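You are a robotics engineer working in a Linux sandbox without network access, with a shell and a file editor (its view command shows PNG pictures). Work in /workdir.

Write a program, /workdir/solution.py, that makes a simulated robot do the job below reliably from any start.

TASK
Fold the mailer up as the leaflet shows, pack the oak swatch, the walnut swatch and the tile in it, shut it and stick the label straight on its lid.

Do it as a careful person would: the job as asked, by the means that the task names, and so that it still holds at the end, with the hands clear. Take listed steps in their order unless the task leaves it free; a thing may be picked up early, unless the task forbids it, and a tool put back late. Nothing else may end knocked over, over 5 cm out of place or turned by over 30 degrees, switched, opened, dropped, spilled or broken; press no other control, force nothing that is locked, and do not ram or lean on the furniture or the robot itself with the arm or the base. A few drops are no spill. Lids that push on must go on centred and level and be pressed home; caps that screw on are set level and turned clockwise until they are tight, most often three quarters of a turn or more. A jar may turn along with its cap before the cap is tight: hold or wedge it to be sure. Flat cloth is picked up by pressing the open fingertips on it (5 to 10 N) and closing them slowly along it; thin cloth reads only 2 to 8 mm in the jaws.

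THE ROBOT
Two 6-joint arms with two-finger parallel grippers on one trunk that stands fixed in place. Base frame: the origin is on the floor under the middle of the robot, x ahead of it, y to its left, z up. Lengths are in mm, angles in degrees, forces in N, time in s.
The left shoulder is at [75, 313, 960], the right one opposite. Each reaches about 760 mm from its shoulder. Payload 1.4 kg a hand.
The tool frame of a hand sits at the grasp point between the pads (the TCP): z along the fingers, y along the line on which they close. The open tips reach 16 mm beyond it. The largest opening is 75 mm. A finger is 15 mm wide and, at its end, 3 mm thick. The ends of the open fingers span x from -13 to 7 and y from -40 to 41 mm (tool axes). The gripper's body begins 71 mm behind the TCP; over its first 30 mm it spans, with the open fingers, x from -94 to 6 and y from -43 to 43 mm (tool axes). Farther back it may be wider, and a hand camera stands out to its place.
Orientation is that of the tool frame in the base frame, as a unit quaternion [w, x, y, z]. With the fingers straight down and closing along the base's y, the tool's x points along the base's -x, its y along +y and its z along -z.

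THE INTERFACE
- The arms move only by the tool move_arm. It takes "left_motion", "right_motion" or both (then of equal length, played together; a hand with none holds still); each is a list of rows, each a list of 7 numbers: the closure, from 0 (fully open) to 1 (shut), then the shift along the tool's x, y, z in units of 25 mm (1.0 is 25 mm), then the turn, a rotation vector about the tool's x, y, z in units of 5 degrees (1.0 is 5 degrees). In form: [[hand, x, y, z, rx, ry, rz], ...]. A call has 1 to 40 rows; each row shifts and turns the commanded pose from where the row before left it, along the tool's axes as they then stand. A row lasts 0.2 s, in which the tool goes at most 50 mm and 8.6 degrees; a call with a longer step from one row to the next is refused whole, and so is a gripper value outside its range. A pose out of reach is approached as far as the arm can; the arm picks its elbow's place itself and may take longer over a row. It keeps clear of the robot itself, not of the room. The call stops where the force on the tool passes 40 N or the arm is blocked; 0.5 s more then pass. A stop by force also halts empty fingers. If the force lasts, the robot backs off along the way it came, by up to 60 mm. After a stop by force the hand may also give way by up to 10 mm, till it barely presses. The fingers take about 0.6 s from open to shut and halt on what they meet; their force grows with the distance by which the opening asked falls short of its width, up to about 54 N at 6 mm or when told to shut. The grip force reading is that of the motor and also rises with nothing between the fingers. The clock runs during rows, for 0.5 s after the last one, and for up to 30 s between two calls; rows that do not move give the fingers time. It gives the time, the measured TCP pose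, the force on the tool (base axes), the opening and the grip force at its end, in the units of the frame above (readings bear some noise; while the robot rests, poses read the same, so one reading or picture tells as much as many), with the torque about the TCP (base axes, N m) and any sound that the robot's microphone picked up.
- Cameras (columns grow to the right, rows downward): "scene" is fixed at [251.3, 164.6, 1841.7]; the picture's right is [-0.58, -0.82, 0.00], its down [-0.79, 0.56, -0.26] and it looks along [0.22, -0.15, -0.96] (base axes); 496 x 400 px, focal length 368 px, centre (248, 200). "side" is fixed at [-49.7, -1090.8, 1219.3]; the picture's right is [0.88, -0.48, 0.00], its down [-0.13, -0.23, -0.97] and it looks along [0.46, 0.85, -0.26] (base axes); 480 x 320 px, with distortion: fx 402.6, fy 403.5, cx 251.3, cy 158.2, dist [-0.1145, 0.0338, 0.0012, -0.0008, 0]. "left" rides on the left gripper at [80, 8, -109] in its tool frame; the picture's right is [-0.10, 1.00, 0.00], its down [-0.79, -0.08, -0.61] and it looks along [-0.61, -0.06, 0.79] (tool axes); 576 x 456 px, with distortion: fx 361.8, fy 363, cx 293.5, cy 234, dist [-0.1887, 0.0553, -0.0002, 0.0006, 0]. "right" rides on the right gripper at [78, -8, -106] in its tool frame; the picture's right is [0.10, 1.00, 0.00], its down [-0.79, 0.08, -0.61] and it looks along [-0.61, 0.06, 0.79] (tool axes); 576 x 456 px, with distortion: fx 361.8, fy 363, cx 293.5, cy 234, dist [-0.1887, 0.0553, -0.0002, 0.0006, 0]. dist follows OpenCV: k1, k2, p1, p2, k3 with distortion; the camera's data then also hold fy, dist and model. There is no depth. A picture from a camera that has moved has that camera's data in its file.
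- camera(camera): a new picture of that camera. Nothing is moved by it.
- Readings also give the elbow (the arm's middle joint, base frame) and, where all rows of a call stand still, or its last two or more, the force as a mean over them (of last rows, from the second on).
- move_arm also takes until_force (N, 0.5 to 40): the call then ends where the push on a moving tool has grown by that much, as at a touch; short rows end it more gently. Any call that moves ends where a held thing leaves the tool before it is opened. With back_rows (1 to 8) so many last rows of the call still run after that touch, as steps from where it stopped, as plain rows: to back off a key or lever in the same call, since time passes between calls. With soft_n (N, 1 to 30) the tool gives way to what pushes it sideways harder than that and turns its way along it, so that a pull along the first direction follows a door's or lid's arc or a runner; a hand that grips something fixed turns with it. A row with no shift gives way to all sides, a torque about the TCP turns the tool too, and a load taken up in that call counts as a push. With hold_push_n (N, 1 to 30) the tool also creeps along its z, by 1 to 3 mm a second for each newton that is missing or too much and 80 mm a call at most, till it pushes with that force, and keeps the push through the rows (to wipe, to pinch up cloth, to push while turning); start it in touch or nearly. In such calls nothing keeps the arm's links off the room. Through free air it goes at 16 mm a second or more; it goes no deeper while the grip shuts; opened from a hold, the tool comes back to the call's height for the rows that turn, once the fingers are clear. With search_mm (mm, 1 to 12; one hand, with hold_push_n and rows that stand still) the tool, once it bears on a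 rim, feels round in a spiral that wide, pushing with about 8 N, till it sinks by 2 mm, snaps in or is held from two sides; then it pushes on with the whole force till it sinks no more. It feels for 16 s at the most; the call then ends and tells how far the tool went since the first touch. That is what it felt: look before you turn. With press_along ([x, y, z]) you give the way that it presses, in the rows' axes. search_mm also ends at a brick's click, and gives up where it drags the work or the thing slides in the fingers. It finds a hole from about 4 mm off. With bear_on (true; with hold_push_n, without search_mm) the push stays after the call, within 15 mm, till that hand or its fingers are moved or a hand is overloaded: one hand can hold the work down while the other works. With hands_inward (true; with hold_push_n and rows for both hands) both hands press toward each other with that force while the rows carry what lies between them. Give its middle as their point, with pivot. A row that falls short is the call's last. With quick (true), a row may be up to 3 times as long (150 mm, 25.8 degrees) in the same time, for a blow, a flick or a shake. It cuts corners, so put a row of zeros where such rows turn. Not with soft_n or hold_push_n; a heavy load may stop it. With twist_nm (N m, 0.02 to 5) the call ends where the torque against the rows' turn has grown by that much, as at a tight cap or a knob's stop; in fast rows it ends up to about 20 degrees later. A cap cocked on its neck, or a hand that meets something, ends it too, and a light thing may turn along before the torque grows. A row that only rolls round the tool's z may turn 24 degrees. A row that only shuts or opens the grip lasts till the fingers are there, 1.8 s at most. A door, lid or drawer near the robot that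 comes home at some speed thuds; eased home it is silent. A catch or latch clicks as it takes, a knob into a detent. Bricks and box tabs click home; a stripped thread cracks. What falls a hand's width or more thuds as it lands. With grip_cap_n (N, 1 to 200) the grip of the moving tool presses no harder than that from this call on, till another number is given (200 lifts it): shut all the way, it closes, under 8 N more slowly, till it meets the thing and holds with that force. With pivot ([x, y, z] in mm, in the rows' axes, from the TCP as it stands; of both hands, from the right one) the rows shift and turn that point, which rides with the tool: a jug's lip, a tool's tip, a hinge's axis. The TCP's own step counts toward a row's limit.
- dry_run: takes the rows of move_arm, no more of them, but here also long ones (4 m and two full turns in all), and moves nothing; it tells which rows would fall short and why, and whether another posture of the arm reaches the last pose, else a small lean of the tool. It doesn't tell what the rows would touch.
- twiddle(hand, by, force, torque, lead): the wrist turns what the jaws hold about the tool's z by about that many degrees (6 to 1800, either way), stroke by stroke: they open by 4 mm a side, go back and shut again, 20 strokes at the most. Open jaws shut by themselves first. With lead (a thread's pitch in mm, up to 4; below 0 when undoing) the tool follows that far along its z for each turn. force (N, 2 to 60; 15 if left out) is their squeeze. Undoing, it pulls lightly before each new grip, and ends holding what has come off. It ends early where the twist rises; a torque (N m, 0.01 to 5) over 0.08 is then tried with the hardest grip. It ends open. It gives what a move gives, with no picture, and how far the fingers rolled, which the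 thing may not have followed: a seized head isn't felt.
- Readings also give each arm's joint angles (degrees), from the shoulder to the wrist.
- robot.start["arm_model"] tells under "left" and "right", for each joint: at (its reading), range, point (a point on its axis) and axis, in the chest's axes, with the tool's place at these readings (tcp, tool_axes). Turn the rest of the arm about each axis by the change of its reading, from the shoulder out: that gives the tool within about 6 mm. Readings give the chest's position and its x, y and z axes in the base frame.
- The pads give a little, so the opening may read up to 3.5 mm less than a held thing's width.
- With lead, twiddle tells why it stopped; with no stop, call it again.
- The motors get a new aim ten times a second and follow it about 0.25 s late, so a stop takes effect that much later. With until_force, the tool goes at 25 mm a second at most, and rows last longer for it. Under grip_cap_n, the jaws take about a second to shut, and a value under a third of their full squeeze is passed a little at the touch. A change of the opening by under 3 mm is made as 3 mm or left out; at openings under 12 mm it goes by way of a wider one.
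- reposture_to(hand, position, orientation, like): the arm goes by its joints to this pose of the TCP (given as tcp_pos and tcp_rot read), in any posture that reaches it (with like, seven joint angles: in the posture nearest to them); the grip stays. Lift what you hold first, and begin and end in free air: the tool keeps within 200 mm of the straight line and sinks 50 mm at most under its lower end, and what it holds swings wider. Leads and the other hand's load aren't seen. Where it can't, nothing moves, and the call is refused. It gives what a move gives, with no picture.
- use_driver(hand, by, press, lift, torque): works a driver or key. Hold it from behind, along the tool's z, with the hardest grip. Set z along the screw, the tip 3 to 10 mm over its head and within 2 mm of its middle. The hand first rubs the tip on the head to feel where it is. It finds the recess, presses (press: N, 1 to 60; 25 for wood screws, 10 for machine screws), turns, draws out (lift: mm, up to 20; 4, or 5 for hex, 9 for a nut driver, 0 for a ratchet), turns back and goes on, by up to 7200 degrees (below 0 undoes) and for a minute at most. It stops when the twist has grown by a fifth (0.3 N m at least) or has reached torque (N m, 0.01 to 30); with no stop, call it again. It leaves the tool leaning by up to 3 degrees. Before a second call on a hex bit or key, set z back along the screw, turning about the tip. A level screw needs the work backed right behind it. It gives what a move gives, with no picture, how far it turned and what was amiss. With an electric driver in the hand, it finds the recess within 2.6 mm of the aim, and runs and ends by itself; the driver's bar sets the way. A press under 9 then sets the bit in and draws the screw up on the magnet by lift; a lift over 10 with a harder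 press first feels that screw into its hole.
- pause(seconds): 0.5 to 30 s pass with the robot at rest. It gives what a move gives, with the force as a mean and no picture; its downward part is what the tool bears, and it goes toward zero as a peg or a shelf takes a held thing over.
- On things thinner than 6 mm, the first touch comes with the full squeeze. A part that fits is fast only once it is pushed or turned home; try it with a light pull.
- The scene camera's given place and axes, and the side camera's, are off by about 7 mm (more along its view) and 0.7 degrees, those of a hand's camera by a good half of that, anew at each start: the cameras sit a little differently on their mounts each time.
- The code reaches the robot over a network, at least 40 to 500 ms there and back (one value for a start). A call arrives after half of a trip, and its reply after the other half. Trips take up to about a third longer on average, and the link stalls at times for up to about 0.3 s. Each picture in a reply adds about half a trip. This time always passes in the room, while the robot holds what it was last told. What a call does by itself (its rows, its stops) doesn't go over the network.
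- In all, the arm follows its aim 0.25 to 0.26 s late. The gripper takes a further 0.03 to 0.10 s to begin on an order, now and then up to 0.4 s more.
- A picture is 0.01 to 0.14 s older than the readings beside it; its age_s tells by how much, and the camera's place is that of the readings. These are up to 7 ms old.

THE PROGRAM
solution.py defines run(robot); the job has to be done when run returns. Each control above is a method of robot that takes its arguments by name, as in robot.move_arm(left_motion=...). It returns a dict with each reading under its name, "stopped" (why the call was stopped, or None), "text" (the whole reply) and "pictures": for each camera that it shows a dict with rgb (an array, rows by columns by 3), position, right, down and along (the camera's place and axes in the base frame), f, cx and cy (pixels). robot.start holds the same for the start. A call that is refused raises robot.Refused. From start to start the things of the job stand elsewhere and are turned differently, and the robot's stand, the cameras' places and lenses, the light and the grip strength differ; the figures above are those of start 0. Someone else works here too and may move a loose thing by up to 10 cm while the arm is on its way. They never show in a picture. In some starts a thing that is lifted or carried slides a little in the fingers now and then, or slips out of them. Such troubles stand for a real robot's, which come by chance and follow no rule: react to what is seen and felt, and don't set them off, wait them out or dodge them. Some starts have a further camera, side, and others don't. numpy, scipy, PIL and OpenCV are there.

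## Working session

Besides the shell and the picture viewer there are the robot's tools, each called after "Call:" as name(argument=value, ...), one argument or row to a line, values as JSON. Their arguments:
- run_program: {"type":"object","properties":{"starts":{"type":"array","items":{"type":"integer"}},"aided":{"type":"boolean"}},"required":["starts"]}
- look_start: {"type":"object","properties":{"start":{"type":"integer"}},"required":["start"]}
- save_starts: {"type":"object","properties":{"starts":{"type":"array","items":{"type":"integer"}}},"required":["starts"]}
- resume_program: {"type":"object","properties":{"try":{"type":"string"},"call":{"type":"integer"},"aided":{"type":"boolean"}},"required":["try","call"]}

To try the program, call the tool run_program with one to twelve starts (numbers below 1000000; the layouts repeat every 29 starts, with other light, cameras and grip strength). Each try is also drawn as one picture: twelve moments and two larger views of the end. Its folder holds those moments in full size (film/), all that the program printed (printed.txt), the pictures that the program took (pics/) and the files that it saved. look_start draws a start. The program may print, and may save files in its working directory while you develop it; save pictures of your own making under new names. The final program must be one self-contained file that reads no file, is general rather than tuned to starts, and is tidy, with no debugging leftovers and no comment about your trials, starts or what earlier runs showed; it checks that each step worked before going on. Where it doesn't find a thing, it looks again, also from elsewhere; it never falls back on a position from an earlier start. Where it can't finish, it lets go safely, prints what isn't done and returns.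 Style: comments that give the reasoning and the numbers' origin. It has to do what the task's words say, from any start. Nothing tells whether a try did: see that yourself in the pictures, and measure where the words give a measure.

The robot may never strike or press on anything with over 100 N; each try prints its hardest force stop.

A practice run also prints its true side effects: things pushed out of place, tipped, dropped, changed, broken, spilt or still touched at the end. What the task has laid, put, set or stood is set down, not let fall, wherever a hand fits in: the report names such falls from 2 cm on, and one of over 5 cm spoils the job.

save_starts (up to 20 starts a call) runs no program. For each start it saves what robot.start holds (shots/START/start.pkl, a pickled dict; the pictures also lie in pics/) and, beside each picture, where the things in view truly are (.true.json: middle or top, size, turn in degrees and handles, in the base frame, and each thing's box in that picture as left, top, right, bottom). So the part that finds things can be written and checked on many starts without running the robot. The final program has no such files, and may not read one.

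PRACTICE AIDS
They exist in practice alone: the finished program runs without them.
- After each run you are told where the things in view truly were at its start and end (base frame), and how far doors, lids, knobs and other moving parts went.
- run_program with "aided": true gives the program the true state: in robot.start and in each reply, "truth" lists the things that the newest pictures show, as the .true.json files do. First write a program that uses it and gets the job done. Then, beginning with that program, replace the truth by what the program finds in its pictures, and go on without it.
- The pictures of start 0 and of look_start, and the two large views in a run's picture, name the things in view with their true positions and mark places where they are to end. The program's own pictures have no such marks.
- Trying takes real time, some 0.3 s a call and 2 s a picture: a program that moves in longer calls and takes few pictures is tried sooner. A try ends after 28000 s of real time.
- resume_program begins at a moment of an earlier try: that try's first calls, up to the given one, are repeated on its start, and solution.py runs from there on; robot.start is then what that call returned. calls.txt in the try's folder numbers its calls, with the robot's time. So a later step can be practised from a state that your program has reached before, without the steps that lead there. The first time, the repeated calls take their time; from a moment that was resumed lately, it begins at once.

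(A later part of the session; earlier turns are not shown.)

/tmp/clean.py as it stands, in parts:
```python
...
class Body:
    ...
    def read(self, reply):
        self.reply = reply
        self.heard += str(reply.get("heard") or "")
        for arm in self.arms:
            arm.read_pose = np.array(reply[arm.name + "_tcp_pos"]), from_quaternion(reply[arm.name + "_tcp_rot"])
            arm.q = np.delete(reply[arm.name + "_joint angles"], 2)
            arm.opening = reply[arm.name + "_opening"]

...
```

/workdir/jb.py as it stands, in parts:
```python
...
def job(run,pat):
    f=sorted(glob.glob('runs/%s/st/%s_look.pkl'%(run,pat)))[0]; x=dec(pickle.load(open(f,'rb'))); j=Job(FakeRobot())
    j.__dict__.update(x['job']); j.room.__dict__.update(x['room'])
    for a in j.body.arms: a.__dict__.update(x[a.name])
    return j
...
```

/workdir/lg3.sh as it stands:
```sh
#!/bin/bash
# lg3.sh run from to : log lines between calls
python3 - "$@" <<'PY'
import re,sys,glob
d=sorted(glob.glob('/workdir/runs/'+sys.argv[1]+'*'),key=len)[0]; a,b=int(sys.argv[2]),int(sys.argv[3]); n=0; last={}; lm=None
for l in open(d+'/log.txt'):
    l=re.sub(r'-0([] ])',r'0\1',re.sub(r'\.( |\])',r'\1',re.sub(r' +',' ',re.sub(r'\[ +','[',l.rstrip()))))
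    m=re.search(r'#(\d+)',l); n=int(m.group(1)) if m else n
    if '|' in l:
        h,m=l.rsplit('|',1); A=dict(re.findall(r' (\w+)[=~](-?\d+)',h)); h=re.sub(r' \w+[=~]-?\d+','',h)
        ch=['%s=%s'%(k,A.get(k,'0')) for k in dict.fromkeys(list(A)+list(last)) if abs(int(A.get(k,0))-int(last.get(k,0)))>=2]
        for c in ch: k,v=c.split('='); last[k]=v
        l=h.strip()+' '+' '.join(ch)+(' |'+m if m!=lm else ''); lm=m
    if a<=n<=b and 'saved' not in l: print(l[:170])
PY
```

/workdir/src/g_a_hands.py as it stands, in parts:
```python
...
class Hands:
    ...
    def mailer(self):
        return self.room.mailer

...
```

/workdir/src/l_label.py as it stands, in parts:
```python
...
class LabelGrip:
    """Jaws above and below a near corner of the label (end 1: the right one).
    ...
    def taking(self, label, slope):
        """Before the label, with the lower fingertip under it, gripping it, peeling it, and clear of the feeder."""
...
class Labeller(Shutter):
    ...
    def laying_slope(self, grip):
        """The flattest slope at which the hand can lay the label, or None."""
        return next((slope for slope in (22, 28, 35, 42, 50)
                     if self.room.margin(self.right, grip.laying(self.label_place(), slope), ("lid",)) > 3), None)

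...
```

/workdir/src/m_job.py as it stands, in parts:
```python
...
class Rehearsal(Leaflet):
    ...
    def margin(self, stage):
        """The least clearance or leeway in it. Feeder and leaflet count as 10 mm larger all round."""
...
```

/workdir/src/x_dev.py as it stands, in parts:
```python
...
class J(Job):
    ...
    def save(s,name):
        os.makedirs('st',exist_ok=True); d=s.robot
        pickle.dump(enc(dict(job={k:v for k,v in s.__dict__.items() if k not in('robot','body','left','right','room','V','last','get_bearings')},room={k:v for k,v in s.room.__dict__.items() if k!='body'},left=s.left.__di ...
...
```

```bash
cd /workdir; cat src/m_job.py; cat e47.py; cat jb.py; sed -n 1,116p src/x_dev.py
```

```text
# ---------------------------------------------------------------- what is still to do

# name; the stage, which has its own place on the table; the method and its arguments; the creases that it bends
Step = namedtuple("Step", "name stage method arguments creases", defaults=((), ()))


class Leaflet(Labeller):
    def loose(self, side):
        """Whether that wall is rolled up, but its two tabs haven't both been heard to click home."""
        return side + " outer" in latched(self.mailer) and self.done[side + " clicks"] < 2

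    def lacking(self):
        """The leaflet's steps that the mailer still lacks, in their order."""
        angle = self.mailer.angles
        if max(angle["left outer"], angle["right outer"]) < 45:
            if angle["front"] < STARTED:
                yield Step("lift the front wall's edge", "walls", "start_flap", ["front"], ["front"])
            if angle["front"] < 80:
                yield Step("fold up the front wall", "walls", "fold_front", (), ["front"])
            if angle["back"] < 25 and angle["tuck"] < STARTED:
                yield Step("lift the tuck flap's edge", "walls", "start_flap", ["tuck"], ["tuck"])
            if angle["back"] < 62:
                yield Step("fold up the back wall", "walls", "fold_back", (), ["back", "lid", "tuck"])
        for side in ("right", "left"):
            ears = [ear for ear in (side + " front ear", side + " back ear") if angle[ear] < 74]
            if ears and angle[side + " outer"] < 45:
                yield Step("fold in the %s ears" % side, "ears", "fold_ears", (side, ears), ears)
        for side in ("left", "right"):
            outer, top, inner = parts = [side + part for part in (" outer", " top", " inner")]
            if angle[outer] < 75 or angle[top] + angle[inner] < 150:
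                yield Step("roll up the %s side wall" % side, side, "roll_side", [side], parts)
            elif self.loose(side) and self.done[side + " seated"] < 3:
                yield Step("press the %s wall's tabs home" % side, side, "seat_tabs", [side], parts)
        for name in SAMPLES:
            if name not in self.packed:
                yield Step("pack the " + name, "lid", "pack", [name])
            elif "tile" not in self.packed and not self.done[name + " nudged"]:
                yield Step("push the %s outward" % name, "lid", "nudge", [name])
        spread = [side for side in (-1, 1) if not self.done["gathered"] or any(
            side * box.centre[0] + np.abs(box.axes[0]) @ box.half > WING_U for box in self.packed.values())]
        if spread and max(angle["lid"], angle["left wing"]) < 20:
            yield Step("push the samples together", "lid", "gather", [spread])
        if angle["lid"] < 80:
            if angle["lid"] < -14:
                yield Step("raise the lid", "lid", "raise_lid", (), ["lid"])
            for side in ("left", "right"):
                if angle[side + " wing"] < 83:
                    yield Step("fold in the %s wing" % side, "lid", "fold_wing", [side], ["lid", side + " wing"])
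            if angle["tuck"] < 68:
                yield Step("fold in the tuck flap", "lid", "fold_tuck", [140], ["lid", "tuck"])
            elif angle["tuck"] > 90 and angle["lid"] < 30:
                # It holds the lid down only while it springs against the front wall.
                yield Step("bend the tuck flap back", "lid", "fold_tuck", [33], ["lid", "tuck"])
            yield Step("shut the lid", "lid", "shut_lid", (), ["lid", "tuck"])
        elif angle["lid"] < 89 and self.done["pressed"] < (6 if self.done["smoothed"] else 2):
            yield Step("press the lid home", "lid", "press_lid", (), ["lid"])
        if not self.laid:
            yield Step("lay the label on the lid", "lid", "stick_label", (), ["lid"])
        if not self.done["smoothed"]:
            yield Step("press the label on", "lid", "smooth_label", (), ["lid"])

    def perform(self, step):
        getattr(self, step.method)(*step.arguments)


class StillBody(Body):
    """Stands in for the arms: moves nothing, and notes the least margin of all the poses that it is given."""

    def __init__(self, body, room):
        self.left, self.right = self.arms = [copy(arm) for arm in body.arms]
        self.room, self.least, self.heard = room, np.inf, ""
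        self.things = {}

    def move(self, arm, *poses, **options):
        for pose in poses[::-2]:
            self.note(arm, pose)
        arm.q, arm.goal, arm.opening = arm.solve(poses[-1], spare=0), poses[-1], poses[-1].opening
        return True

    def note(self, arm, pose):
        margin = self.room.margin(arm, [pose], boxes=self.things)
        self.least = min(margin, self.least)
        if margin < -30:
            raise Trouble("out of reach")

    def move_both(self, goals, **options):
        return all([self.move(arm, *poses) for arm, poses in goals.items()])

    def settle(self, *arms, **options):
        return 0

    def pause(self, seconds):
        pass


class Rehearsal(Leaflet):
    """Goes through a stage in thought, with the mailer at some place."""

    def __init__(self, job, place):
        self.room = copy(job.room)
        self.room.mailer = Mailer(place.origin, place.yaw, job.mailer.angles)
        self.room.things = {name: box for name, box in job.room.things.items() if name not in SAMPLES}
        self.room.body = self.body = StillBody(job.body, self.room)
        self.left, self.right = self.body.arms
        self.packed, self.done = dict.fromkeys(SAMPLES, Box(np.zeros(3), SAMPLE)), job.done.copy()
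        self.label, self.laid, self.label_grip = job.label, None, None

    def travel(self, arm, pose):
        self.body.move(arm, pose)

    def label_slip(self, grip, slope):
        return np.zeros(3), 0

    def margin(self, stage):
        """The least clearance or leeway in it. Feeder and leaflet count as 10 mm larger all round."""
        self.body.things = {name: Box(box.centre, 2 * box.half + 20, box.axes)
                            for name, box in self.room.things.items()}
        rim = rim_points(self.mailer, slice(None), np.zeros(len(RIM_OWNER)))[0]
        self.body.least = min([box.distance(rim).min() for box in self.body.things.values()]
                              + [self.mailer.origin[0] - self.room.edge - 30])
        try:
            for step in [step for step in self.lacking() if step.stage == stage]:
                for arm in self.body.arms:
                    arm.q, arm.goal = arm.solve(arm.home()), arm.home()
                if "label" in step.name:
                    self.body.things = {}
                self.perform(step)
        except Trouble:
            return -np.inf
        return self.body.least
def run(robot):
    j=J(robot).restore('092',727); j.body.read(robot.start); j.robot.n=756
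    for a in j.body.arms:
        log(a.name,a.aim[0]-a.read_pose[0])
    j.look(["lid","tuck"])
    j.perform(Step("shut the lid", "lid", "shut_lid", (), ["lid", "tuck"]))
from off import *
exec(open('src/x_dev.py').read().split('class Dev')[0])
def job(run,pat):
    f=sorted(glob.glob('runs/%s/st/%s_look.pkl'%(run,pat)))[0]; x=dec(pickle.load(open(f,'rb'))); j=Job(FakeRobot())
    j.__dict__.update(x['job']); j.room.__dict__.update(x['room'])
    for a in j.body.arms: a.__dict__.update(x[a.name])
    return j
if __name__=='__main__':
  for run,call,stage in (('071_start3',180,'walls'),('071_start2',310,'ears'),('071_start2',394,'left'),('071_start2',464,'right'),('071_start2',565,'lid')):
    j=job(run,call); P=j.usual_place(stage); print(stage,j.mailer.origin,'%.0f'%j.mailer.yaw,{k:np.round(v.origin[:2]).tolist()+[v.yaw] for k,v in j.places.items() if k==stage},['%d:%.0f'%(x,j.margin_at(P.shifted(x-P.origin[0],0,0),stage)) for x in range(376,430,8)])
    if stage=='walls': print(['%.0f'%min(BEAM.gap(arm_balls(j.left,j.left.solve(j.wall_grip(j.left,Mailer((x,30,740),0).toward(Mailer((392,15,740),-89),t)).but(Z*22),spare=0),0)[:-6]) for t in (0,.1,.2,.4)) for x in range(376,430,8)])

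# ---------------------------------------------------------------- dev only
import os, pickle, time, sys, glob
np.set_printoptions(precision=1, suppress=True, linewidth=200)
START = int((re.findall(r'start(\d+)', os.getcwd()) or [0])[0])
SHORT={'front':'F','back':'B','right front ear':'RFe','left front ear':'LFe','right back ear':'RBe','left back ear':'LBe','right outer':'Ro','left outer':'Lo','right top':'Rt','left top':'Lt','right inner':'Ri','left inner':'Li','lid':'lid','tuck':'tuck','right wing':'Rw','left wing':'Lw'}
def mine(n): return n[7:].replace('wall top','top').replace(' wall','').replace(' flap','').replace('lid wing','wing')
def log(*a):
    with open('log.txt','a') as f: f.write(' '.join(str(x) for x in a)+'\n')
def enc(x):
    if isinstance(x,dict): return {k:enc(v) for k,v in x.items()} if not isinstance(x,Counter) else x
    if isinstance(x,(Pose,Box,Mailer,LabelGrip)): return ('@',type(x).__name__,enc(x.__dict__))
    return x
def dec(x):
    if isinstance(x,dict) and not isinstance(x,Counter): return {k:dec(v) for k,v in x.items()}
    if isinstance(x,tuple) and len(x)==3 and isinstance(x[0],str) and x[0]=='@':
        o=object.__new__(globals()[x[1]]); o.__dict__.update(dec(x[2])); return o
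    return x
class Dev:
    def __init__(s,robot):
        s.r=robot; s.start=robot.start; s.Refused=robot.Refused; s.n=0; s.things={}; s.ang={}; s.fresh=set(); s.c=None; s.take(robot.start)
    def take(s,r):
        t=r.get('truth',[]); s.fresh=set()
        for x in (t.get('things',[]) if isinstance(t,dict) else t):
            s.things[x['name']]=x
            if x['name'].startswith('mailer ') and 'now' in x: s.ang[mine(x['name'])]=x['now']; s.fresh.add(mine(x['name']))
    def __getattr__(s,name):
        def call(**k):
            try: r=getattr(s.r,name)(**k)
            except s.Refused as e: log('!! refused',e); raise
            s.n+=1; s.take(r)
            for key,v in r.items():
                if 'reach' in key or key=='heard' and 'click' not in str(v): log('!! #%d'%s.n,key,str(v)[:160])
                elif key=='heard': log('#%d'%s.n,v)
            if r.get('stopped'): log('!! #%d stopped'%s.n,r['stopped'])
            return r
        return call
    def tomine(s,p):
        (o,y),(o2,y2)=s.c['true'],s.c['mine']; return o2+turn(Z*(y2-y))@(np.array(p,float)-o)
    def mailer(s):
        m=s.things['mailer']; return Mailer(s.tomine([*m['centre'][:2],740]),m['yaw']+s.c['mine'][1]-s.c['true'][1],s.ang)
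    def state(s):
        m=s.things.get('mailer')
        return ' '.join('%s%s%g'%(SHORT[n],'=' if n in s.fresh else '~',round(s.ang[n])) for n in SHORT if abs(s.ang.get(n,0))>=1)+(' | %g %g %g y%g t%g'%(*m['centre'],m['yaw'],m['tilt']) if m else '')
class J(Job):
    def __init__(s,robot):
        Job.__init__(s,Dev(robot)); s.tag='start'; s.V=[]; s.hook()
    def hook(s):
        play,settle,fit=Body.play,Body.settle,fit_mailer
        def logged(b,tracks,rest=0,patience=3,**o):
            r=play(b,tracks,rest,patience,**o); s.save(None)
            f=sys._getframe(1); names=[]
            while f and len(names)<9: names.append(f.f_code.co_name); f=f.f_back
            if 'travel' not in names and 'settle' not in names: s.note(tracks,[n for n in names if n not in('move','move_both','swing','logged')][0])
            return r
        def settled_(b,*arms,**o):
            r=settle(b,*arms,**o); s.note(arms,'settled'); return r
        def fitted(*a):
            r=fit(*a); s.share=r[1]; return r
        Body.play,Body.settle=logged,settled_; globals()['fit_mailer']=fitted
    def note(s,arms,tag):
        M=s.mailer; d=s.robot
        if M: log('#%d'%d.n,tag,*['%s %s e%s F%s o%.0f'%(a.name[0],np.round(M.own(a.at().p)),np.round((a.at().p-a.goal.p)@M.axes),np.round(np.array(s.body.reply[a.name+'_ft_force'])@M.axes),a.opening) for a in arms],d.state())
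    def save(s,name):
        os.makedirs('st',exist_ok=True); d=s.robot
        pickle.dump(enc(dict(job={k:v for k,v in s.__dict__.items() if k not in('robot','body','left','right','room','V','last','get_bearings')},room={k:v for k,v in s.room.__dict__.items() if k!='body'},left=s.left.__dict__,right=s.right.__dict__,dev=dict(n=d.n,things=d.things,ang=d.ang,c=d.c))),open('st/%d%s.pkl'%(d.n,name or ''),'wb'))
    def restore(s,run,call,start=None):
        F=sorted(glob.glob('/workdir/runs/%s_start%d/st/%d[._]*pkl'%(run,START if start is None else start,call))); x=dec(pickle.load(open(F[-1],'rb')))
        s.__dict__.update(x['job']); s.room.__dict__.update(x['room']); s.left.__dict__.update(x['left']); s.right.__dict__.update(x['right']); s.robot.__dict__.update(x['dev']); s.get_bearings=lambda:None; s.done=Counter(s.done)
        return s
    def picture(s,camera):
        s.last=Job.picture(s,camera); return s.last
    def keep(s,cam,v):
        s.V.append(dict(cam=cam,data=s.last,eye=v.eye,axes=v.axes,hidden=np.packbits(v.hidden),n=s.robot.n)); return v
    def scene(s): return s.keep('scene',Job.scene(s))
    def hand_view(s,arm): return s.keep(arm.name,Job.hand_view(s,arm))
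    def survey(s):
        d=s.robot; m=d.things.get('mailer'); Job.survey(s); s.V=[]
        if not s.calibrated: return
        if m: d.c=dict(true=(vec(*m['centre'][:2],740),m['yaw']),mine=(s.mailer.origin,m['yaw']+wrap(s.mailer.yaw-m['yaw'])))
        log('== cal',np.round(s.mailer.origin).astype(int),'y%.0f edge %.0f'%(s.mailer.yaw,s.room.edge))
    def perform(s,step):
        s.tag=step.method; log('>> #%d'%s.robot.n,step.name); s.V=[]
        try: Job.perform(s,step)
        except Trouble as e: log('!! trouble #%d'%s.robot.n,e); raise
        finally:
            if s.V: pickle.dump(dict(views=s.V,raw=s.robot.things,c=s.robot.c),open('in_%03d_%s.pkl'%(s.robot.n,s.tag),'wb'))
    def search(s):
        log('!! search',s.missing()); Job.search(s)
    def label_slip(s,grip,slope):
        r=Job.label_slip(s,grip,slope); log('== slip',r[0]@s.mailer.axes,'%.1f'%r[1]); return r
    def look(s,bent):
        d=s.robot; G=s.mailer; s.V=[]; t=time.process_time(); s.share=0
        try: Job.look(s,bent)
        finally:
            M=s.mailer; T=d.mailer() if d.c else M; dy=d.c['mine'][1]-d.c['true'][1] if d.c else 0
            things={k:(d.tomine(x['centre']),x.get('yaw',0)+dy) for k,x in d.things.items() if k in SAMPLES+('label',)} if d.c else {}
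            pickle.dump(dict(tag=s.tag,creases=list(bent),views=s.V,true=(T.origin,T.yaw,T.angles),fit=(M.origin,M.yaw,M.angles),guess=(G.origin,G.yaw,G.angles),raw=d.things,c=d.c,things=things),open('look_%03d_%s.pkl'%(d.n,s.tag),'wb'))
            err=['%s%+.0f'%(SHORT[k],M.angles[k]-T.angles[k]) for k in CREASES if abs(M.angles[k]-T.angles[k])>7 and k not in settled(M,())]
            if norm(M.origin-T.origin)>4 or abs(wrap(M.yaw-T.yaw))>2: err.append('pose%s%.0f'%(T.own(M.origin)[:2],wrap(M.yaw-T.yaw)))
            for k,(c,y) in things.items():
                b=s.room.things.get(k) if k!='label' else s.laid or s.label
                if b and (norm((b.centre-c)[:2])>9 or abs(wrap(b.yaw-y,180))>8): err.append('%s%s%.0f'%(k[:3],np.round(b.centre-c)[:2],wrap(b.yaw-y,180)))
            if s.share<.8: err.append('share%.2f'%s.share)
            if s.tag in('pack','nudge','gather') and s.packed: err.append(' '.join('%s%s'%(k[0],np.round(b.centre[:2]).astype(int)) for k,b in s.packed.items() if s.tag=='gather' or k==list(s.packed)[-1]))
            if s.laid: err.append('laid%s%.1f'%(np.round(M.own(s.laid.centre)[:2]),wrap(s.laid.yaw-M.yaw)))
            log('look',s.tag,' '.join('%s=%.0f'%(SHORT[k],a) for k,a in M.angles.items() if abs(a)>=1),'| %.0f %.0f 0 y%.0f'%(*M.origin[:2],M.yaw),'off',G.own(M.origin)[:2],round(wrap(M.yaw-G.yaw),1))
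            if err: log('!!',*err)
            s.save('_look')
def finish(j):
    try: j.work(); log('== DONE')
    except (Trouble,j.robot.Refused) as e:
        log('!! FAILED',e)
        if j.mailer: j.withdraw(); j.go_looking()
    log('== calls',j.robot.n,'cpu %.0f'%time.process_time())
def run(robot): finish(J(robot))
```

```bash
cd /workdir; cat src/b_arm.py
```

```text
# ---------------------------------------------------------------- the arms

# Link lengths and joint ranges as robot.start["arm_model"] gives them.
UPPER_ARM, FOREARM, WRIST, HAND, CRANK = 264.0, (245.0, 60.0), 74.0, 166.3, 44.0
JOINT_RANGE = np.array([[-148, 173], [-88, 118], [15, 175], [-88, 88], [2, 178], [-118, 118]], float)
JOINT_STIFFNESS = np.radians([80, 80, 80, 12, 12, 12])    # N m a degree, from push against sag
LOAD_FLEX = 1.3                 # a link's give under a push, against that fitted for its own weight
TIP = vec(0, 0, 16)             # the middle between the fingertips, from the TCP
TIP_HALF = 7.0                  # half a fingertip's width
FULL_OPENING = 75.0

# What the readings are off by, found anew in every run: joint zeros (6), give of the links under
# their weight (6), turn (3) and shift (3) of the shoulder, turn (3) and shift (3) of the camera.
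ERROR_USUAL = np.r_[np.zeros(6), 0, .05, .05, .5, .7, 0, 0, -1, 0, 0, 0, 4, np.zeros(6)]
ERROR_SPREAD = np.r_[1, 1, 1, 3, 3, 3, .01, .1, .1, .4, .5, .01, .7, .7, .7, 12, 8, 8, .4, .4, .4, 5, 5, 7]


class Pose:
    """A place for the fingertips, with the jaws' opening and the push and moment they are to exert there."""

    def __init__(self, p, R, opening=0.0, push=(0, 0, 0), moment=(0, 0, 0)):
        self.p, self.R, self.opening = np.array(p, float), R, opening
        self.push, self.moment = np.array(push, float), np.array(moment, float)

    def but(self, shift=(0, 0, 0), opening=None, push=(0, 0, 0), moment=(0, 0, 0)):
        return Pose(self.p + shift, self.R, self.opening if opening is None else opening, push, moment)

    def back(self, distance, opening=None):
        return self.but(-distance * self.R[:, 2], opening)

    def swung(self, centre, turned):
        """This pose turned about a point by a rotation vector."""
        R = turn(turned)
        return Pose(centre + R @ (self.p - centre), R @ self.R, self.opening)

    def toward(self, other, t):
        p, opening, push, moment = (getattr(self, name) * (1 - t) + getattr(other, name) * t
                                    for name in ("p", "opening", "push", "moment"))
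        return Pose(p, self.R @ turn(t * rotvec(self.R.T @ other.R)), opening, push, moment)


class Arm:
    """One arm's kinematics, as read by its motors and as they truly are."""

    def __init__(self, name):
        self.name = name
        self.side = 1 if name == "left" else -1
        self.shoulder = vec(60, 300 * self.side, 960)
        self.error = ERROR_USUAL.copy()
        self.q = None           # joint readings
        self.aim = None         # TCP pose last commanded
        self.goal = None        # the Pose that this was meant to give
        self.trim = np.zeros(6)  # added to the joints' aim against friction and load
        self.opening = FULL_OPENING

    def home(self):
        """Out of the other arm's and the scene camera's way."""
        return Pose((290, self.side * 360, 930), tool(-self.side * 20, 10))

    def outward(self, p):
        """The heading from the shoulder to p, and how far that is."""
        return bearing(p - self.shoulder), norm((p - self.shoulder)[:2])

    def chain(self, q):
        """TCP, tool axes and each joint's point and axis."""
        s = -self.side
        R, p = np.eye(3), self.shoulder
        links = (vec(20, 0, 0), Z * UPPER_ARM, vec(FOREARM[0], 0, FOREARM[1]), X * WRIST, X * 0,
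                 vec(HAND, 0, -CRANK))
        points, axes = [], []
        for axis, angle, link in zip((s * Z, Y, Y, Y, -s * Z, s * X), q - vec(0, 0, 90, 0, 90, 0), links):
            points.append(p)
            axes.append(R @ axis)
            R = R @ turn(axis * angle)
            p = p + R @ link
        return p, R @ np.array([-Z, Y, X]).T, np.array(points), np.array(axes)

    def joints(self, p, R):
        """Joint angles that put the TCP there, elbow up; None if it is too far."""
        z = R[:, 2]
        centre = p - HAND * z - CRANK * R[:, 0] - self.shoulder
        swing = bearing(centre)
        out, across = vec(cos(swing), sin(swing), 0), vec(-sin(swing), cos(swing), 0)
        link = z - across * (z @ across)
        if norm(link) < 1e-3:
            return None
        link = unit(link)
        wrist = centre - WRIST * link
        reach, fore = vec(wrist @ out - 20, wrist[2]), norm(FOREARM)
        d = norm(reach)
        if not 60 < d < UPPER_ARM + fore - 0.01:
            return None
        at_shoulder = np.degrees(np.arccos((UPPER_ARM ** 2 + d * d - fore ** 2) / (2 * UPPER_ARM * d)))
        at_elbow = np.degrees(np.arccos((UPPER_ARM ** 2 + fore ** 2 - d * d) / (2 * UPPER_ARM * fore)))
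        lift = 90 - bearing(reach) - at_shoulder
        elbow = 180 + bearing(FOREARM) - at_elbow
        pitch = wrap(bearing((link @ out, -link[2])) - lift - elbow + 90)
        yaw = bearing((z @ link, z @ across))
        rest = np.cross(across, link)
        roll = bearing((rest @ R[:, 0], np.cross(rest, R[:, 0]) @ z))
        s = -self.side
        return vec(s * swing, lift, elbow, pitch, 90 - s * yaw, s * roll)

    def weight_torques(self, q):
        """N m on each joint from about a kilogram each at the elbow, the wrist and the hand."""
        p, R, points, axes = self.chain(q)
        masses = ((points[2], 12, 2), (points[3], 10, 3), (p - R @ vec(CRANK, 0, 90), 9, 6))
        torques = np.zeros(6)
        for place, weight, count in masses:
            torques[:count] += (np.cross(place - points, -Z * weight) * axes).sum(1)[:count] / 1000
        return torques

    def truly(self, q, error=None, torques=None):
        """Where the TCP and the tool axes truly are at these readings."""
        e = self.error if error is None else error
        torques = self.weight_torques(q) if torques is None else torques
        p, R = self.chain(q + e[:6] + e[6:12] * torques)[:2]
        tilt, middle = turn(e[12:15]), vec(400, 0, 800)
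        return middle + tilt @ (p - middle) + e[15:18], tilt @ R

    def solve(self, pose, spare=1.0):
        """The readings at which the fingertips truly are at the pose; None if out of reach."""
        e = self.error
        tilt, middle = turn(e[12:15]), vec(400, 0, 800)
        q = self.joints(middle + tilt.T @ (pose.p - pose.R @ TIP - e[15:18] - middle), tilt.T @ pose.R)
        if q is None:
            return None
        q = q - e[:6] - e[6:12] * self.weight_torques(q)
        return q if self.leeway(q) >= spare else None

    @staticmethod
    def leeway(q):
        return float(min((q - JOINT_RANGE[:, 0]).min(), (JOINT_RANGE[:, 1] - q).min()))

    def load_torques(self, q, pose):
        """N m with which the joints exert the pose's push and moment."""
        p, R, points, axes = self.chain(q)
        return (np.cross(axes, p + R @ TIP - points) @ pose.push + axes @ pose.moment) / 1000

    def flex(self, q, pose):
        """Degrees by which the links give under that load, unseen by the motors."""
        return LOAD_FLEX * self.error[6:12] * self.load_torques(q, pose)

    def yielding(self, q, pose):
        """How far the soft joints must be aimed beyond q to exert that load."""
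        return self.load_torques(q, pose) / JOINT_STIFFNESS + self.flex(q, pose)

    def at(self):
        """The fingertips' true pose now."""
        p, R = self.truly(self.q - (self.flex(self.q, self.goal) if self.goal else 0))
        return Pose(p + R @ TIP, R, self.opening)


def same_length(tracks, extra=0):
    count = max(map(len, tracks.values())) + extra
    return {arm: track + track[-1:] * (count - len(track)) for arm, track in tracks.items()}


class Body:
    """Both arms: turns poses of the fingertips into rows and keeps track of the readings."""

    def __init__(self, robot):
        self.robot, self.heard = robot, ""
        self.left, self.right = self.arms = Arm("left"), Arm("right")
        self.read(robot.start)
        for arm in self.arms:
            self.anchor(arm)

    def other(self, arm):
        return self.right if arm is self.left else self.left

    def read(self, reply):
        self.reply = reply
        self.heard += str(reply.get("heard") or "")
        for arm in self.arms:
            arm.read_pose = np.array(reply[arm.name + "_tcp_pos"]), from_quaternion(reply[arm.name + "_tcp_rot"])
            arm.q = np.delete(reply[arm.name + "_joint angles"], 2)
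            arm.opening = reply[arm.name + "_opening"]

    @staticmethod
    def anchor(arm):
        """Rows count from the last commanded pose; after a stop that is where the hand stands."""
        opening, arm.goal = arm.goal.opening if arm.goal else arm.opening, None
        arm.aim, arm.goal, arm.trim = arm.read_pose, arm.at().but(opening=opening), np.zeros(6)

    def send(self, tracks, **options):
        motions = {}
        for arm, track in tracks.items():
            rows = motions[arm.name + "_motion"] = []
            for q, opening in track:
                (p0, R0), (p1, R1) = arm.aim, arm.chain(q)[:2]
                closure = float(np.clip(1 - opening / FULL_OPENING, 0, 1))
                rows.append([closure, *(R0.T @ (p1 - p0) / 25).tolist(), *(rotvec(R0.T @ R1) / 5).tolist()])
                arm.aim = p1, R1
        self.read(self.robot.move_arm(**motions, **options))

    def shortfall(self, arm):
        """By how many mm the last call's rows were out of the arm's reach."""
        said = " ".join(str(text) for key, text in self.reply.items() if arm.name in key and "out of reach" in key)
        return max(map(float, re.findall(r"short by ([\d.]+) mm", said)), default=np.inf) + .1 if said else 0

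    def play(self, tracks, rest=0, patience=3, **options):
        """Send each arm through its list of (joint aims, opening). True if it got to the end, or nearly."""
        tracks = same_length(tracks, rest)
        count = max(map(len, tracks.values()))
        for first in range(0, count, 40):
            self.send({arm: track[first:first + 40] for arm, track in tracks.items()}, **options)
            why = self.reply["stopped"] or ""
            row = re.search(r"row (\d+)", why)
            if row and patience and "blocked" not in why:
                # A brief knock, or card sliding out between the fingers, ends a call and makes both arms let up.
                return self.carry_on(tracks, first + max(int(row[1]) - 2, 0), self.arms, patience - 1)
            short = [arm for arm in tracks if self.shortfall(arm)]
            if why or any(self.shortfall(arm) > 25 for arm in short):
                for arm in self.arms if why else short:
                    self.anchor(arm)
                return False
            for arm in short:
                arm.aim = arm.read_pose
            if short and first + 40 < count:
                return self.carry_on(tracks, first + 40, short, patience)
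        return True

    def carry_on(self, tracks, row, behind, patience):
        """Go on from that row, once the arms that have fallen behind have caught up."""
        ahead, catching_up = {}, {}
        for arm in self.arms:
            ahead[arm] = tracks[arm][row:] if arm in tracks else [(arm.joints(*arm.aim), arm.goal.opening)]
            if arm in behind:
                arm.aim = arm.read_pose
            aim, opening = ahead[arm][0]
            catching_up[arm] = [(q, opening) for q in self.between(arm, arm.joints(*arm.aim), aim, 15)]
        return self.play({arm: track + ahead[arm] for arm, track in same_length(catching_up).items()}, 0, patience)

    def track(self, arm, poses, step):
        """Joint aims along straight lines through the poses, at most step mm a row."""
        track, here = [], arm.goal
        q = arm.joints(*arm.aim)
        for goal in poses:
            count = int(np.ceil(max(1, norm(goal.p - here.p) / step, norm(rotvec(here.R.T @ goal.R)) / 7,
                                    norm(goal.push - here.push) / 5)))
            for i in range(1, count + 1):
                pose = here.toward(goal, i / count)
                aim = arm.solve(pose, spare=0)
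                if aim is None:
                    raise Trouble("the %s hand can't reach %s" % (arm.name, np.round(pose.p)))
                aim = aim + arm.yielding(aim, pose) + arm.trim
                track += [(a, pose.opening) for a in self.between(arm, q, aim)]
                q = aim
            here = goal
        arm.goal = here
        return track

    @staticmethod
    def between(arm, q0, q1, step=45, angle=8):
        """Joint aims from q0 to q1, close enough for the limits of a row (50 mm, 8.6 degrees)."""
        count = 1
        while True:
            aims = [q0 + (q1 - q0) * i / count for i in range(count + 1)]
            poses = [arm.chain(q)[:2] for q in aims]
            worst = max(max(norm(b[0] - a[0]) / step, norm(rotvec(a[1].T @ b[1])) / angle)
                        for a, b in zip(poses, poses[1:]))
            if worst <= 1:
                return aims[1:]
            count = max(count + 1, int(np.ceil(count * worst)))

    def move(self, arm, *poses, step=25, rest=0, **options):
        """Straight lines through the poses."""
        return self.play({arm: self.track(arm, poses, step)}, rest, **options)

    def move_both(self, goals, step=25, rest=0):
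        """Straight lines for each arm, in step with each other."""
        tracks = {arm: self.track(arm, poses, step) for arm, poses in goals.items()}
        count = max(map(len, tracks.values()))
        return self.play({arm: [track[i * len(track) // count] for i in range(count)]
                          for arm, track in tracks.items()}, rest)

    def swing(self, arm, *poses, rest=0):
        """Through free air by the joints, which can't run into a joint's limit on the way."""
        q, track = arm.joints(*arm.aim), []
        for pose in poses:
            aim = arm.solve(pose, spare=0)
            if aim is None:
                raise Trouble("the %s hand can't reach %s" % (arm.name, np.round(pose.p)))
            track += [(a, pose.opening) for a in self.between(arm, q, aim)]
            q = aim
        arm.goal, arm.trim = poses[-1], np.zeros(6)
        return self.play({arm: track}, rest)

    def pause(self, seconds):
        self.read(self.robot.pause(seconds=seconds))

    def settle(self, *arms, within=1.2, rounds=4, only=np.eye(3), most=25):
        """Aim beyond the goal by what friction and load keep the tips short of it; returns what is left.

        Tips that bear on something are only corrected along the given directions."""
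        def miss(arm):
            return np.transpose(only) @ (only @ (arm.goal.p - arm.at().p))

        for _ in range(rounds):
            short = {arm: miss(arm) for arm in arms if norm(miss(arm)) > within}
            for arm, way in short.items():
                here = arm.at()
                wanted = arm.solve(Pose(here.p + way * min(1, most / norm(way)), arm.goal.R), spare=-3)
                now = arm.solve(here, spare=-3)
                if wanted is not None and now is not None:
                    trim = arm.trim + wanted - now
                    # At some 4 mm a newton, 35 mm keep the push on whatever blocks the tips under 10 N.
                    arm.trim = trim * min(1, 35 / max(norm(arm.chain(now + trim)[0] - arm.chain(now)[0]), 1))
            if not short or not self.move_both({arm: [arm.goal] for arm in short}, rest=1):
                break
        return max(norm(miss(arm)) for arm in arms)
```

```bash
cd /workdir; ls runs | tail -30; ls runs/091_start1009 runs/091_start1009/pics | head -30; cat runs/091_start1009/printed.txt; tail -75 runs/091_start1009/calls.txt | cut -c1-150 | head -20; cat sl.py
```

```text
086_start59
087_start59
088_start59
089_start59
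090_start100
090_start101
090_start102
090_start103
090_start104
090_start105
090_start106
090_start107
090_start108
090_start109
091_start1009
091_start1010
091_start1011
091_start1012
091_start1013
091_start1014
091_start1015
091_start1016
091_start1017
091_start1018
092_start1009
092_start1013
092_start1015
093_start1013
094_start1015
095_start1015
runs/091_start1009:
calls.txt
film
film.png
pics
printed.txt
solution.py

runs/091_start1009/pics:
000_left.json
000_left.png
000_right.json
000_right.png
000_scene.json
000_scene.png
000_side.json
000_side.png
002_scene.json
002_scene.png
003_left.json
003_left.png
006_left.json
006_left.png
008_left.json
008_left.png
011_left.json
011_left.png
013_left.json
013_left.png
016_left.json
Trying to set the oak swatch aside: the oak swatch has been moved.
Trying to lay the label on the lid: the right hand can't reach [348. -39. 823.].
The mailer is packed, shut and labelled.
860 2118.2 s move_arm
861 2122.0 s move_arm
862 2123.6 s move_arm
863 2125.0 s move_arm
864 2127.9 s move_arm
865 2128.4 s camera
866 2131.1 s move_arm
867 2136.3 s move_arm
868 2140.0 s move_arm
869 2141.6 s move_arm
870 2143.4 s move_arm
871 2144.8 s move_arm
872 2146.6 s move_arm
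873 2149.5 s move_arm
874 2151.1 s move_arm
875 2153.9 s move_arm
876 2156.6 s move_arm
877 2162.2 s move_arm
878 2162.7 s camera
879 2163.4 s camera
import re,sys,glob
for run in sys.argv[1:]:
  for d in sorted([p[:-8] for p in glob.glob("/workdir/runs/%s_start*/log.txt"%run)],key=lambda s:int(s.split('start')[-1])):
    out=[]; cur=None; on=False
    for l in open(d+'/log.txt'):
        m=re.match(r'>> #(\d+) (.*)',l)
        if m:
            on=on or 'shut the lid' in l
            if on: cur=dict(n=m.group(2).replace('the ','').split()[0]+('L' if 'label' in l else ''),t=[],l=[],x=[]); out.append(cur)
            continue
        if cur and l.startswith('#') and '|' in l:
            A=dict(re.findall(r' (\w+)[=~](-?\d+)',l)); cur['t'].append(int(A.get('tuck',0))); cur['l'].append(int(A.get('lid',0))); cur['x'].append(float(l.rsplit('|',1)[1].split()[0]))
    print(d.split('/')[-1].replace('start',''),' '.join(('%s(t%d>%d>%d l%d dx%d)'%(c['n'],c['t'][0],max(c['t']),c['t'][-1],c['l'][-1],min(c['x'])-c['x'][0]) if c['n']=='shut' else '%s%d'%(c['n'].replace('press','p').replace('layL','y'),c['l'][-1])) for c in out if c['t']))
```

```bash
cd /workdir; ls runs/091_start1009/pics/*.png | tail -32 | xargs -n1 basename | tr '\n' ' '; cat mont.py; ./lg3.sh 092_start1009 1 2000 | grep -n -A22 'lay the label' | cut -c1-170 | head -40
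```

```text
805_left.png 808_right.png 811_scene.png 831_scene.png 832_left.png 833_right.png 835_left.png 838_right.png 841_scene.png 859_scene.png 860_left.png 861_right.png 863_left.png 866_right.png 869_scene.png 886_scene.png 887_left.png 888_right.png 890_left.png 893_right.png 908_left.png 921_scene.png 922_left.png 923_right.png 925_left.png 928_right.png 931_scene.png 969_scene.png 970_left.png 971_right.png 973_left.png 976_right.png import sys,glob,os
from PIL import Image, ImageDraw
# usage: mont.py out cols scale files...
out,cols,sc=sys.argv[1],int(sys.argv[2]),float(sys.argv[3]); fs=sys.argv[4:]
ims=[Image.open(f).convert('RGB') for f in fs]
w=int(max(i.width for i in ims)*sc); h=int(max(i.height for i in ims)*sc)
M=Image.new('RGB',(w*cols,h*((len(ims)+cols-1)//cols)))
for k,(f,i) in enumerate(zip(fs,ims)):
    i=i.resize((int(i.width*sc),int(i.height*sc)),Image.LANCZOS); ImageDraw.Draw(i).text((3,3),os.path.basename(f),fill=(255,255,0))
    M.paste(i,(k%cols*w,k//cols*h))
M.save(out)
477:>> #842 lay the label on the lid
478-#843 settled r [425 -137 105] e[-2 0 -1] F[-1 1 1] o30 Lt=84 Li=95 tuck=89 Rw=94 Lw=93 | 383 22 741 y-86 t0
479-#844 approach r [425 -129 80] e[-2 -2 0] F[-1 0 0] o30 
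480-#845 settled r [428 -127 81] e[0 0 0] F[0 -1 0] o30 
481-#846 take_label r [429 -97 80] e[0 0 -1] F[0 0 0] o30 
482-#846 settled r [429 -97 80] e[0 0 -1] F[0 0 0] o30 
483-#847 take_label r [431 -98 80] e[2 4 -1] F[-1 2 -1] o0 
484-#848 take_label r [407 -98 168] e[-1 1 0] F[0 0 -1] o0 
485-#849 settled r [49 0 180] e[-2 -2 -4] F[1 -1 -1] o0 
486-#850 approach r [48 1 154] e[-3 -1 0] F[0 0 1] o0 
487-#852 settled r [51 2 153] e[0 0 -1] F[1 -2 0] o0 
488-== slip [1.6 -1.1 0 ] 0.1
489-#855 lay_label r [51 7 113] e[0 1 1] F[0 0 1] o0 
490-#856 settled r [51 6 111] e[0 0 -1] F[0 0 1] o0 
491-#857 lay_label r [49 -12 80] e[-2 2 7] F[0 -2 2] o0 
492-#859 press l [7 6 78] e[0 0 2] F[0 -1 1] o0 
493-#859 settled l [7 6 78] e[0 0 2] F[0 -1 1] o0 
494-#860 press l [8 6 72] e[1 0 3] F[0 0 8] o0 
495-#861 lay_label r [50 -13 75] e[-1 -4 -3] F[0 -1 -4] o14 
496-#862 lay_label r [70 -54 106] e[-1 0 -2] F[-2 1 -1] o14 
497-#863 lift_off l [7 4 107] e[-1 -2 -4] F[0 -1 -1] o0 
498-look stick_label tuck=84 Rw=90 Lt=90 Li=90 Lw=90 | 373 17 0 y-87 off [0.2 -0.1] -0.0
499-!! laid[17 -3]0.8
```

```bash
cd /workdir; P=runs/091_start1009/pics; python3 mont.py /tmp/m.png 3 0.6 $P/869_scene.png $P/886_scene.png $P/888_right.png $P/890_left.png $P/908_left.png $P/925_left.png; sed -n 866,925p runs/091_start1009/calls.txt | awk '{printf "%s:%s ", $1, substr($4,1,1)}'
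```

```text
866:m 867:m 868:m 869:m 870:m 871:m 872:m 873:m 874:m 875:m 876:m 877:m 878:c 879:c 880:c 881:m 882:c 883:m 884:m 885:c 886:m 887:m 888:c 889:m 890:m 891:m 892:m 893:m 894:m 895:m 896:m 897:m 898:m 899:m 900:m 901:m 902:m 903:m 904:m 905:m 906:m 907:m 908:m 909:m 910:m 911:m 912:m 913:m 914:m 915:m 916:m 917:m 918:m 919:m 920:m 921:m 922:m 923:m 924:m 925:m 
```

View /tmp/m.png

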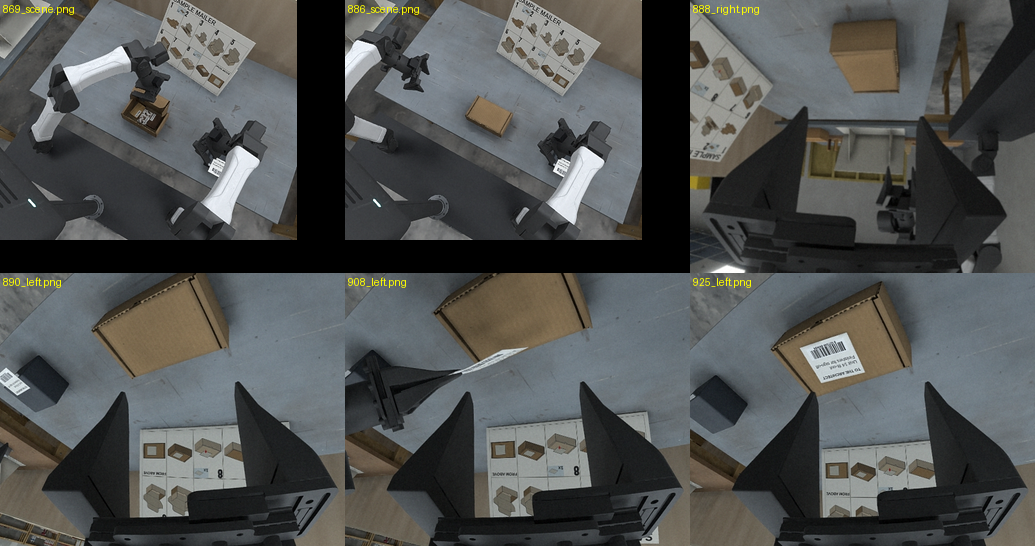

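```bash
cd /workdir; for f in runs/0[7-9]*/log.txt; do s=$(grep -h '== slip' $f | tail -1 | cut -c9-); [ -n "$s" ] && echo "$(echo $f | cut -d/ -f2 | sed 's/start//') $s $(grep -oh 'laid\[.*' $f | head -1)"; done | tr -s ' ' | paste - - - | column -t -s$'\t' | tail -14; cat src/d_vision.py | sed -n '/^def fit_top/,/^def [a-z]*_[a-z]*(.*xxx/p' | head -45; cat off.py
```

```text
import glob,pickle,json,time,os,re,sys
exec(''.join(open(f).read() for f in sorted(glob.glob('/workdir/src/[a-w]_*.py'))))
np.set_printoptions(precision=1,suppress=True,linewidth=200)
class FakeRobot:
    def __init__(s,n=0): s.start=pickle.load(open('/workdir/shots/%d/start.pkl'%n,'rb'))
def world(F=(425,70,-90),angles=None,edge=353):
    j=Hands(FakeRobot()); r=j.room; r.table=Box((edge+350,-15,720),(700,1300,40)); r.things={'leaflet':Box((edge+600,0,900),(300,520,320))}
    r.mailer=Mailer((F[0],F[1],740),F[2],angles or {'front':88,'back':82,'lid':-42,'tuck':5})
    return j
def put(arm,pose):
    arm.q=arm.solve(pose,-5); arm.opening=pose.opening; arm.goal=pose; arm.aim=arm.chain(arm.q)[:2]
def why(room,arm,pose,boxes,beside=None):
    q=arm.solve(pose,0)
    if q is None: return 'X'
    B=arm_balls(arm,q,pose.opening)
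    d={k:b.gap(B) for k,b in boxes.items()}|{'other':ball_gap(B,room.other_balls(arm,beside)),'lee':4*arm.leeway(q),'elbow':q[2]-ELBOW_BENT,'beam':BEAM.gap(B[:-6])+15}
    k=min(d,key=d.get); return '%.0f%s'%(d[k],'' if d[k]>12 else ':'+k.replace('right ','').replace('left ',''))bash: column: command not found
```

```bash
cd /workdir; grep -n "def fit_top" -A36 src/*.py | cut -d- -f3- | cut -c1-125; ls runs/092_start1009/st | grep look | sort -n | tail -4; python3 sl.py 090 092
```

```text
src/f_find.py:182:def fit_top(view, image, box, reaches, doubt=(99, 99, 0, 0, 0, 99)):
    """Shift and turn a box till its top's rim lies where the image falls; None if much of it is not seen.

    doubt is how far off it may be, in mm along and in degrees about its own axes."""
    corners = rectangle(2 * box.half)
    own = np.array([(*(a + (b - a) * t), box.half[2]) for a, b in zip(corners, np.roll(corners, -1, 0))
                    for t in np.linspace(.1, .9, 12)])
    along = np.repeat([X, Y, -X, -Y], 12, 0)

    def moved(x):
        return Box(box.centre + box.axes @ (x * doubt)[:3], 2 * box.half, box.axes @ turn((x * doubt)[3:]))

    def rim(x, offset=0):
        return view.pixels(moved(x).centre + (own + offset) @ moved(x).axes.T)

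    change = np.zeros(6)
    for reach in reaches:
        pixels = rim(change)
        normals = (rim(change, along) - pixels)[:, ::-1] * (1, -1)
        normals *= np.sign(((rim(change, np.cross(along, Z)) - pixels) * normals).sum(1, keepdims=True))
        normals /= np.linalg.norm(normals, axis=1, keepdims=True)
        offsets, falls = find_steps(image, pixels, normals, reach)
        good = np.nan_to_num(falls) > .3
        if np.sum(good.reshape(4, -1).sum(1) >= 4) < 3:
            return None
        found = pixels + offsets[:, None] * normals
        change = least_squares(lambda x: np.r_[np.nan_to_num(((rim(x) - found) * normals).sum(1)[good]), x], change,
                               loss="cauchy", f_scale=reach / 4).x
    return moved(change)
817_look.pkl
842_look.pkl
874_look.pkl
920_look.pkl
090_100 shut(t80>136>88 l91 dx-8) y91 pL91
090_101 shut(t84>131>88 l91 dx-4) y91 pL91
090_102 shut(t83>134>88 l91 dx-5) y91 pL91
090_103 shut(t82>139>88 l91 dx-9) y91 pL91
090_104 shut(t83>142>88 l91 dx-10) y91 pL91
090_105 shut(t83>137>88 l91 dx-6) y91 pL86 p91
090_106 shut(t82>138>88 l91 dx-9) y91 pL91
090_107 shut(t83>134>89 l91 dx-5) y91 pL91
090_108 shut(t83>141>88 l91 dx-10) y91 pL91
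090_109 shut(t82>136>89 l91 dx-9) y91 pL91
092_1009 shut(t81>142>89 l91 dx-13) y91 pL91
092_1015 shut(t81>129>88 l91 dx-2) y91 pL91
```

```bash
cd /workdir; for f in runs/0[7-9]*/log.txt; do s=$(grep -h '== slip' $f | tail -1 | cut -c9-); [ -n "$s" ] && echo "$(echo $f | cut -d/ -f2 | sed 's/start//') $s $(grep -oh 'laid\[.*' $f | head -1)"; done | tr -s ' ' | paste - - - | tail -16
cat > /tmp/a.py <<'E'
from jb import *
j=job('092_start1009',842); print(j.mailer.origin,j.mailer.yaw,j.label.centre,j.label.yaw)
for side,skew in ((-1, -15), (-1, -30), (-1, -38), (1, 0), (1, 15)):
    g=LabelGrip(1,side,skew); print(side,skew,j.laying_slope(g),[ '%.0f'%j.room.margin(j.right,g.taking(j.label,s),("feeder",)) for s in (25,33,42,52,62)])
print(open('runs/091_start1009/pics/908_left.json').read()[:400])
E
PYTHONPATH=. python3 /tmp/a.py
```

```text
074_6 [0. 0. 0.] 0.0 laid[15. -3.]0.6	074_7 [0. 0. 0.] 0.0 laid[20. -0.]0.2	074_8 [0. 0. 0.] 0.0 laid[22. -3.]0.4
074_9 [0. 0. 0.] 0.0 laid[18. -1.]-0.2	075_11 [-0.8 -4.3 0. ] 1.0 laid[19. -1.]0.4	075_12 [-2.1 -3.5 0. ] 1.6 laid[20. -3.]-0.2
075_13 [-1. -3.2 0. ] 1.3 laid[21. -2.]0.7	075_14 [-0.3 -2.9 0. ] 1.1 laid[20. -1.]0.1	075_15 [-0.3 1.8 0. ] 1.6 laid[17. 4.]0.6
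075_16 [-1.2 -1.9 0. ] 1.5 laid[12. 1.]0.1	075_17 [4.6 5.4 0. ] 1.8 laid[25. 6.]0.9	075_18 [ 3.5 -2.8 0. ] 1.1 laid[24. 0.]0.4
075_19 [ 0.6 -3.4 0. ] 0.5 laid[21. -2.]-0.1	075_20 [-0. -1.8 0. ] 1.1 laid[16. 0.]0.2	078_0 [-2.2 -5.6 0. ] 0.6 laid[21. -1.]-0.2
078_21 [-1. -5.4 0. ] 0.8 laid[19. -2.]-0.6	078_22 [-3. -1.6 0. ] 0.8 laid[16. -0.]-0.2	078_23 [ 3.3 -0.9 0. ] -0.1 laid[20. -4.]-0.5
078_24 [-0.7 -1. 0. ] 1.2 laid[21. 1.]0.2	078_25 [-2.5 -5.5 0. ] 0.9 laid[19. 1.]-0.5	078_26 [-1.4 -0.4 0. ] 0.6 laid[20. -1.]-0.4
078_27 [ 1.2 -2.5 0. ] 0.7 laid[23. 3.]0.3	078_28 [-0.6 0.4 0. ] 0.7 laid[19. 9.]-0.3	081_28 [-0.9 0.3 0. ] 1.3 laid[19. 5.]0.4
082_30 [-2.7 -5.1 0. ] 0.3 laid[17. -3.]-0.3	082_31 [ 1.4 -1.8 0. ] 1.1 laid[22. 1.]-0.0	082_32 [-1.7 -0. 0. ] 1.0 laid[19. 2.]0.2
082_57 [-0.7 4.8 0. ] 1.9 laid[20. 7.]0.5	082_62 [2.9 0.9 0. ] 0.4 laid[23. 3.]0.0	082_65 [-3.5 -1.7 0. ] 1.0 laid[16. 0.]0.0
082_71 [-1.1 -0. 0. ] 0.3 laid[20. 5.]-0.3	082_75 [2.2 2.1 0. ] 1.9 laid[21. 4.]-0.0	085_34 [-0.3 -3.3 0. ] 0.5 laid[19. -0.]-0.2
088_59 [-0.4 -3.1 0. ] 0.6 	090_100 [ 0.2 -2.1 0. ] 1.6 laid[21. 1.]0.2	090_101 [ 0.6 -1.2 0. ] 1.4 laid[20. 0.]0.2
090_102 [ 0.8 -2.9 0. ] -0.7 laid[19. 2.]-1.0	090_103 [-0.9 -1. 0. ] 1.1 laid[18. -0.]0.7	090_104 [ 0.6 -2.2 0. ] 1.5 laid[20. 1.]0.1
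090_105 [-0.1 -2.7 0. ] 0.8 laid[21. -1.]-0.2	090_106 [-0.3 -2.2 0. ] 0.6 laid[21. 1.]0.7	090_107 [-3.4 1.9 0. ] 0.9 laid[18. 4.]0.1
090_108 [ 0.8 -3.6 0. ] 1.1 laid[21. 2.]-0.2	090_109 [0.1 2.8 0. ] 1.6 laid[16. 5.]0.2	092_1009 [ 1.6 -1.1 0. ] 0.1 laid[17. -3.]0.8
092_1015 [-0.3 -1.8 0. ] 1.1 laid[20. -1.]-0.4		Traceback (most recent call last):
  File "/tmp/a.py", line 1, in <module>
    from jb import *
  File "/workdir/jb.py", line 1, in <module>
    from off import *
  File "/workdir/off.py", line 2, in <module>
    exec(''.join(open(f).read() for f in sorted(glob.glob('/workdir/src/[a-w]_*.py'))))
    ~~~~^^^^^^^^^^^^^^^^^^^^^^^^^^^^^^^^^^^^^^^^^^^^^^^^^^^^^^^^^^^^^^^^^^^^^^^^^^^^^^^
  File "<string>", line 16, in <module>
ModuleNotFoundError: No module named 'cv2'
```

```bash
cd /workdir; cp /tmp/a.py q2.py; python3 q2.py; python3 - <<'E'
from PIL import Image
im=Image.open('/workdir/runs/091_start1009/pics/908_left.png').crop((100,60,400,240)).resize((900,540),Image.LANCZOS); im.save('/tmp/m.png')
E
```

```text
[373.1  17.6 742.5] -86.94656770768144 [ 316.1 -386.   817.5] -91.24836665196494
-1 -15 28 ['-1', '1', '6', '14', '28']
-1 -30 35 ['7', '9', '13', '19', '28']
-1 -38 50 ['17', '18', '21', '26', '32']
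1 0 22 ['-inf', '-inf', '-inf', '-inf', '16']
1 15 28 ['-inf', '-inf', '-inf', '-inf', '-inf']
{"position": [294.4, 127.3, 1071.8], "right": [0.4523, 0.8845, -0.1149], "down": [0.5961, -0.204, 0.7766], "along": [0.6634, -0.4197, -0.6194], "f": 361.8, "cx": 293.5, "cy": 234.0, "fy": 363.0, "dist": [-0.1887, 0.0553, -0.0002, 0.0006, 0], "model": "radial", "age_s": 0.021}
```

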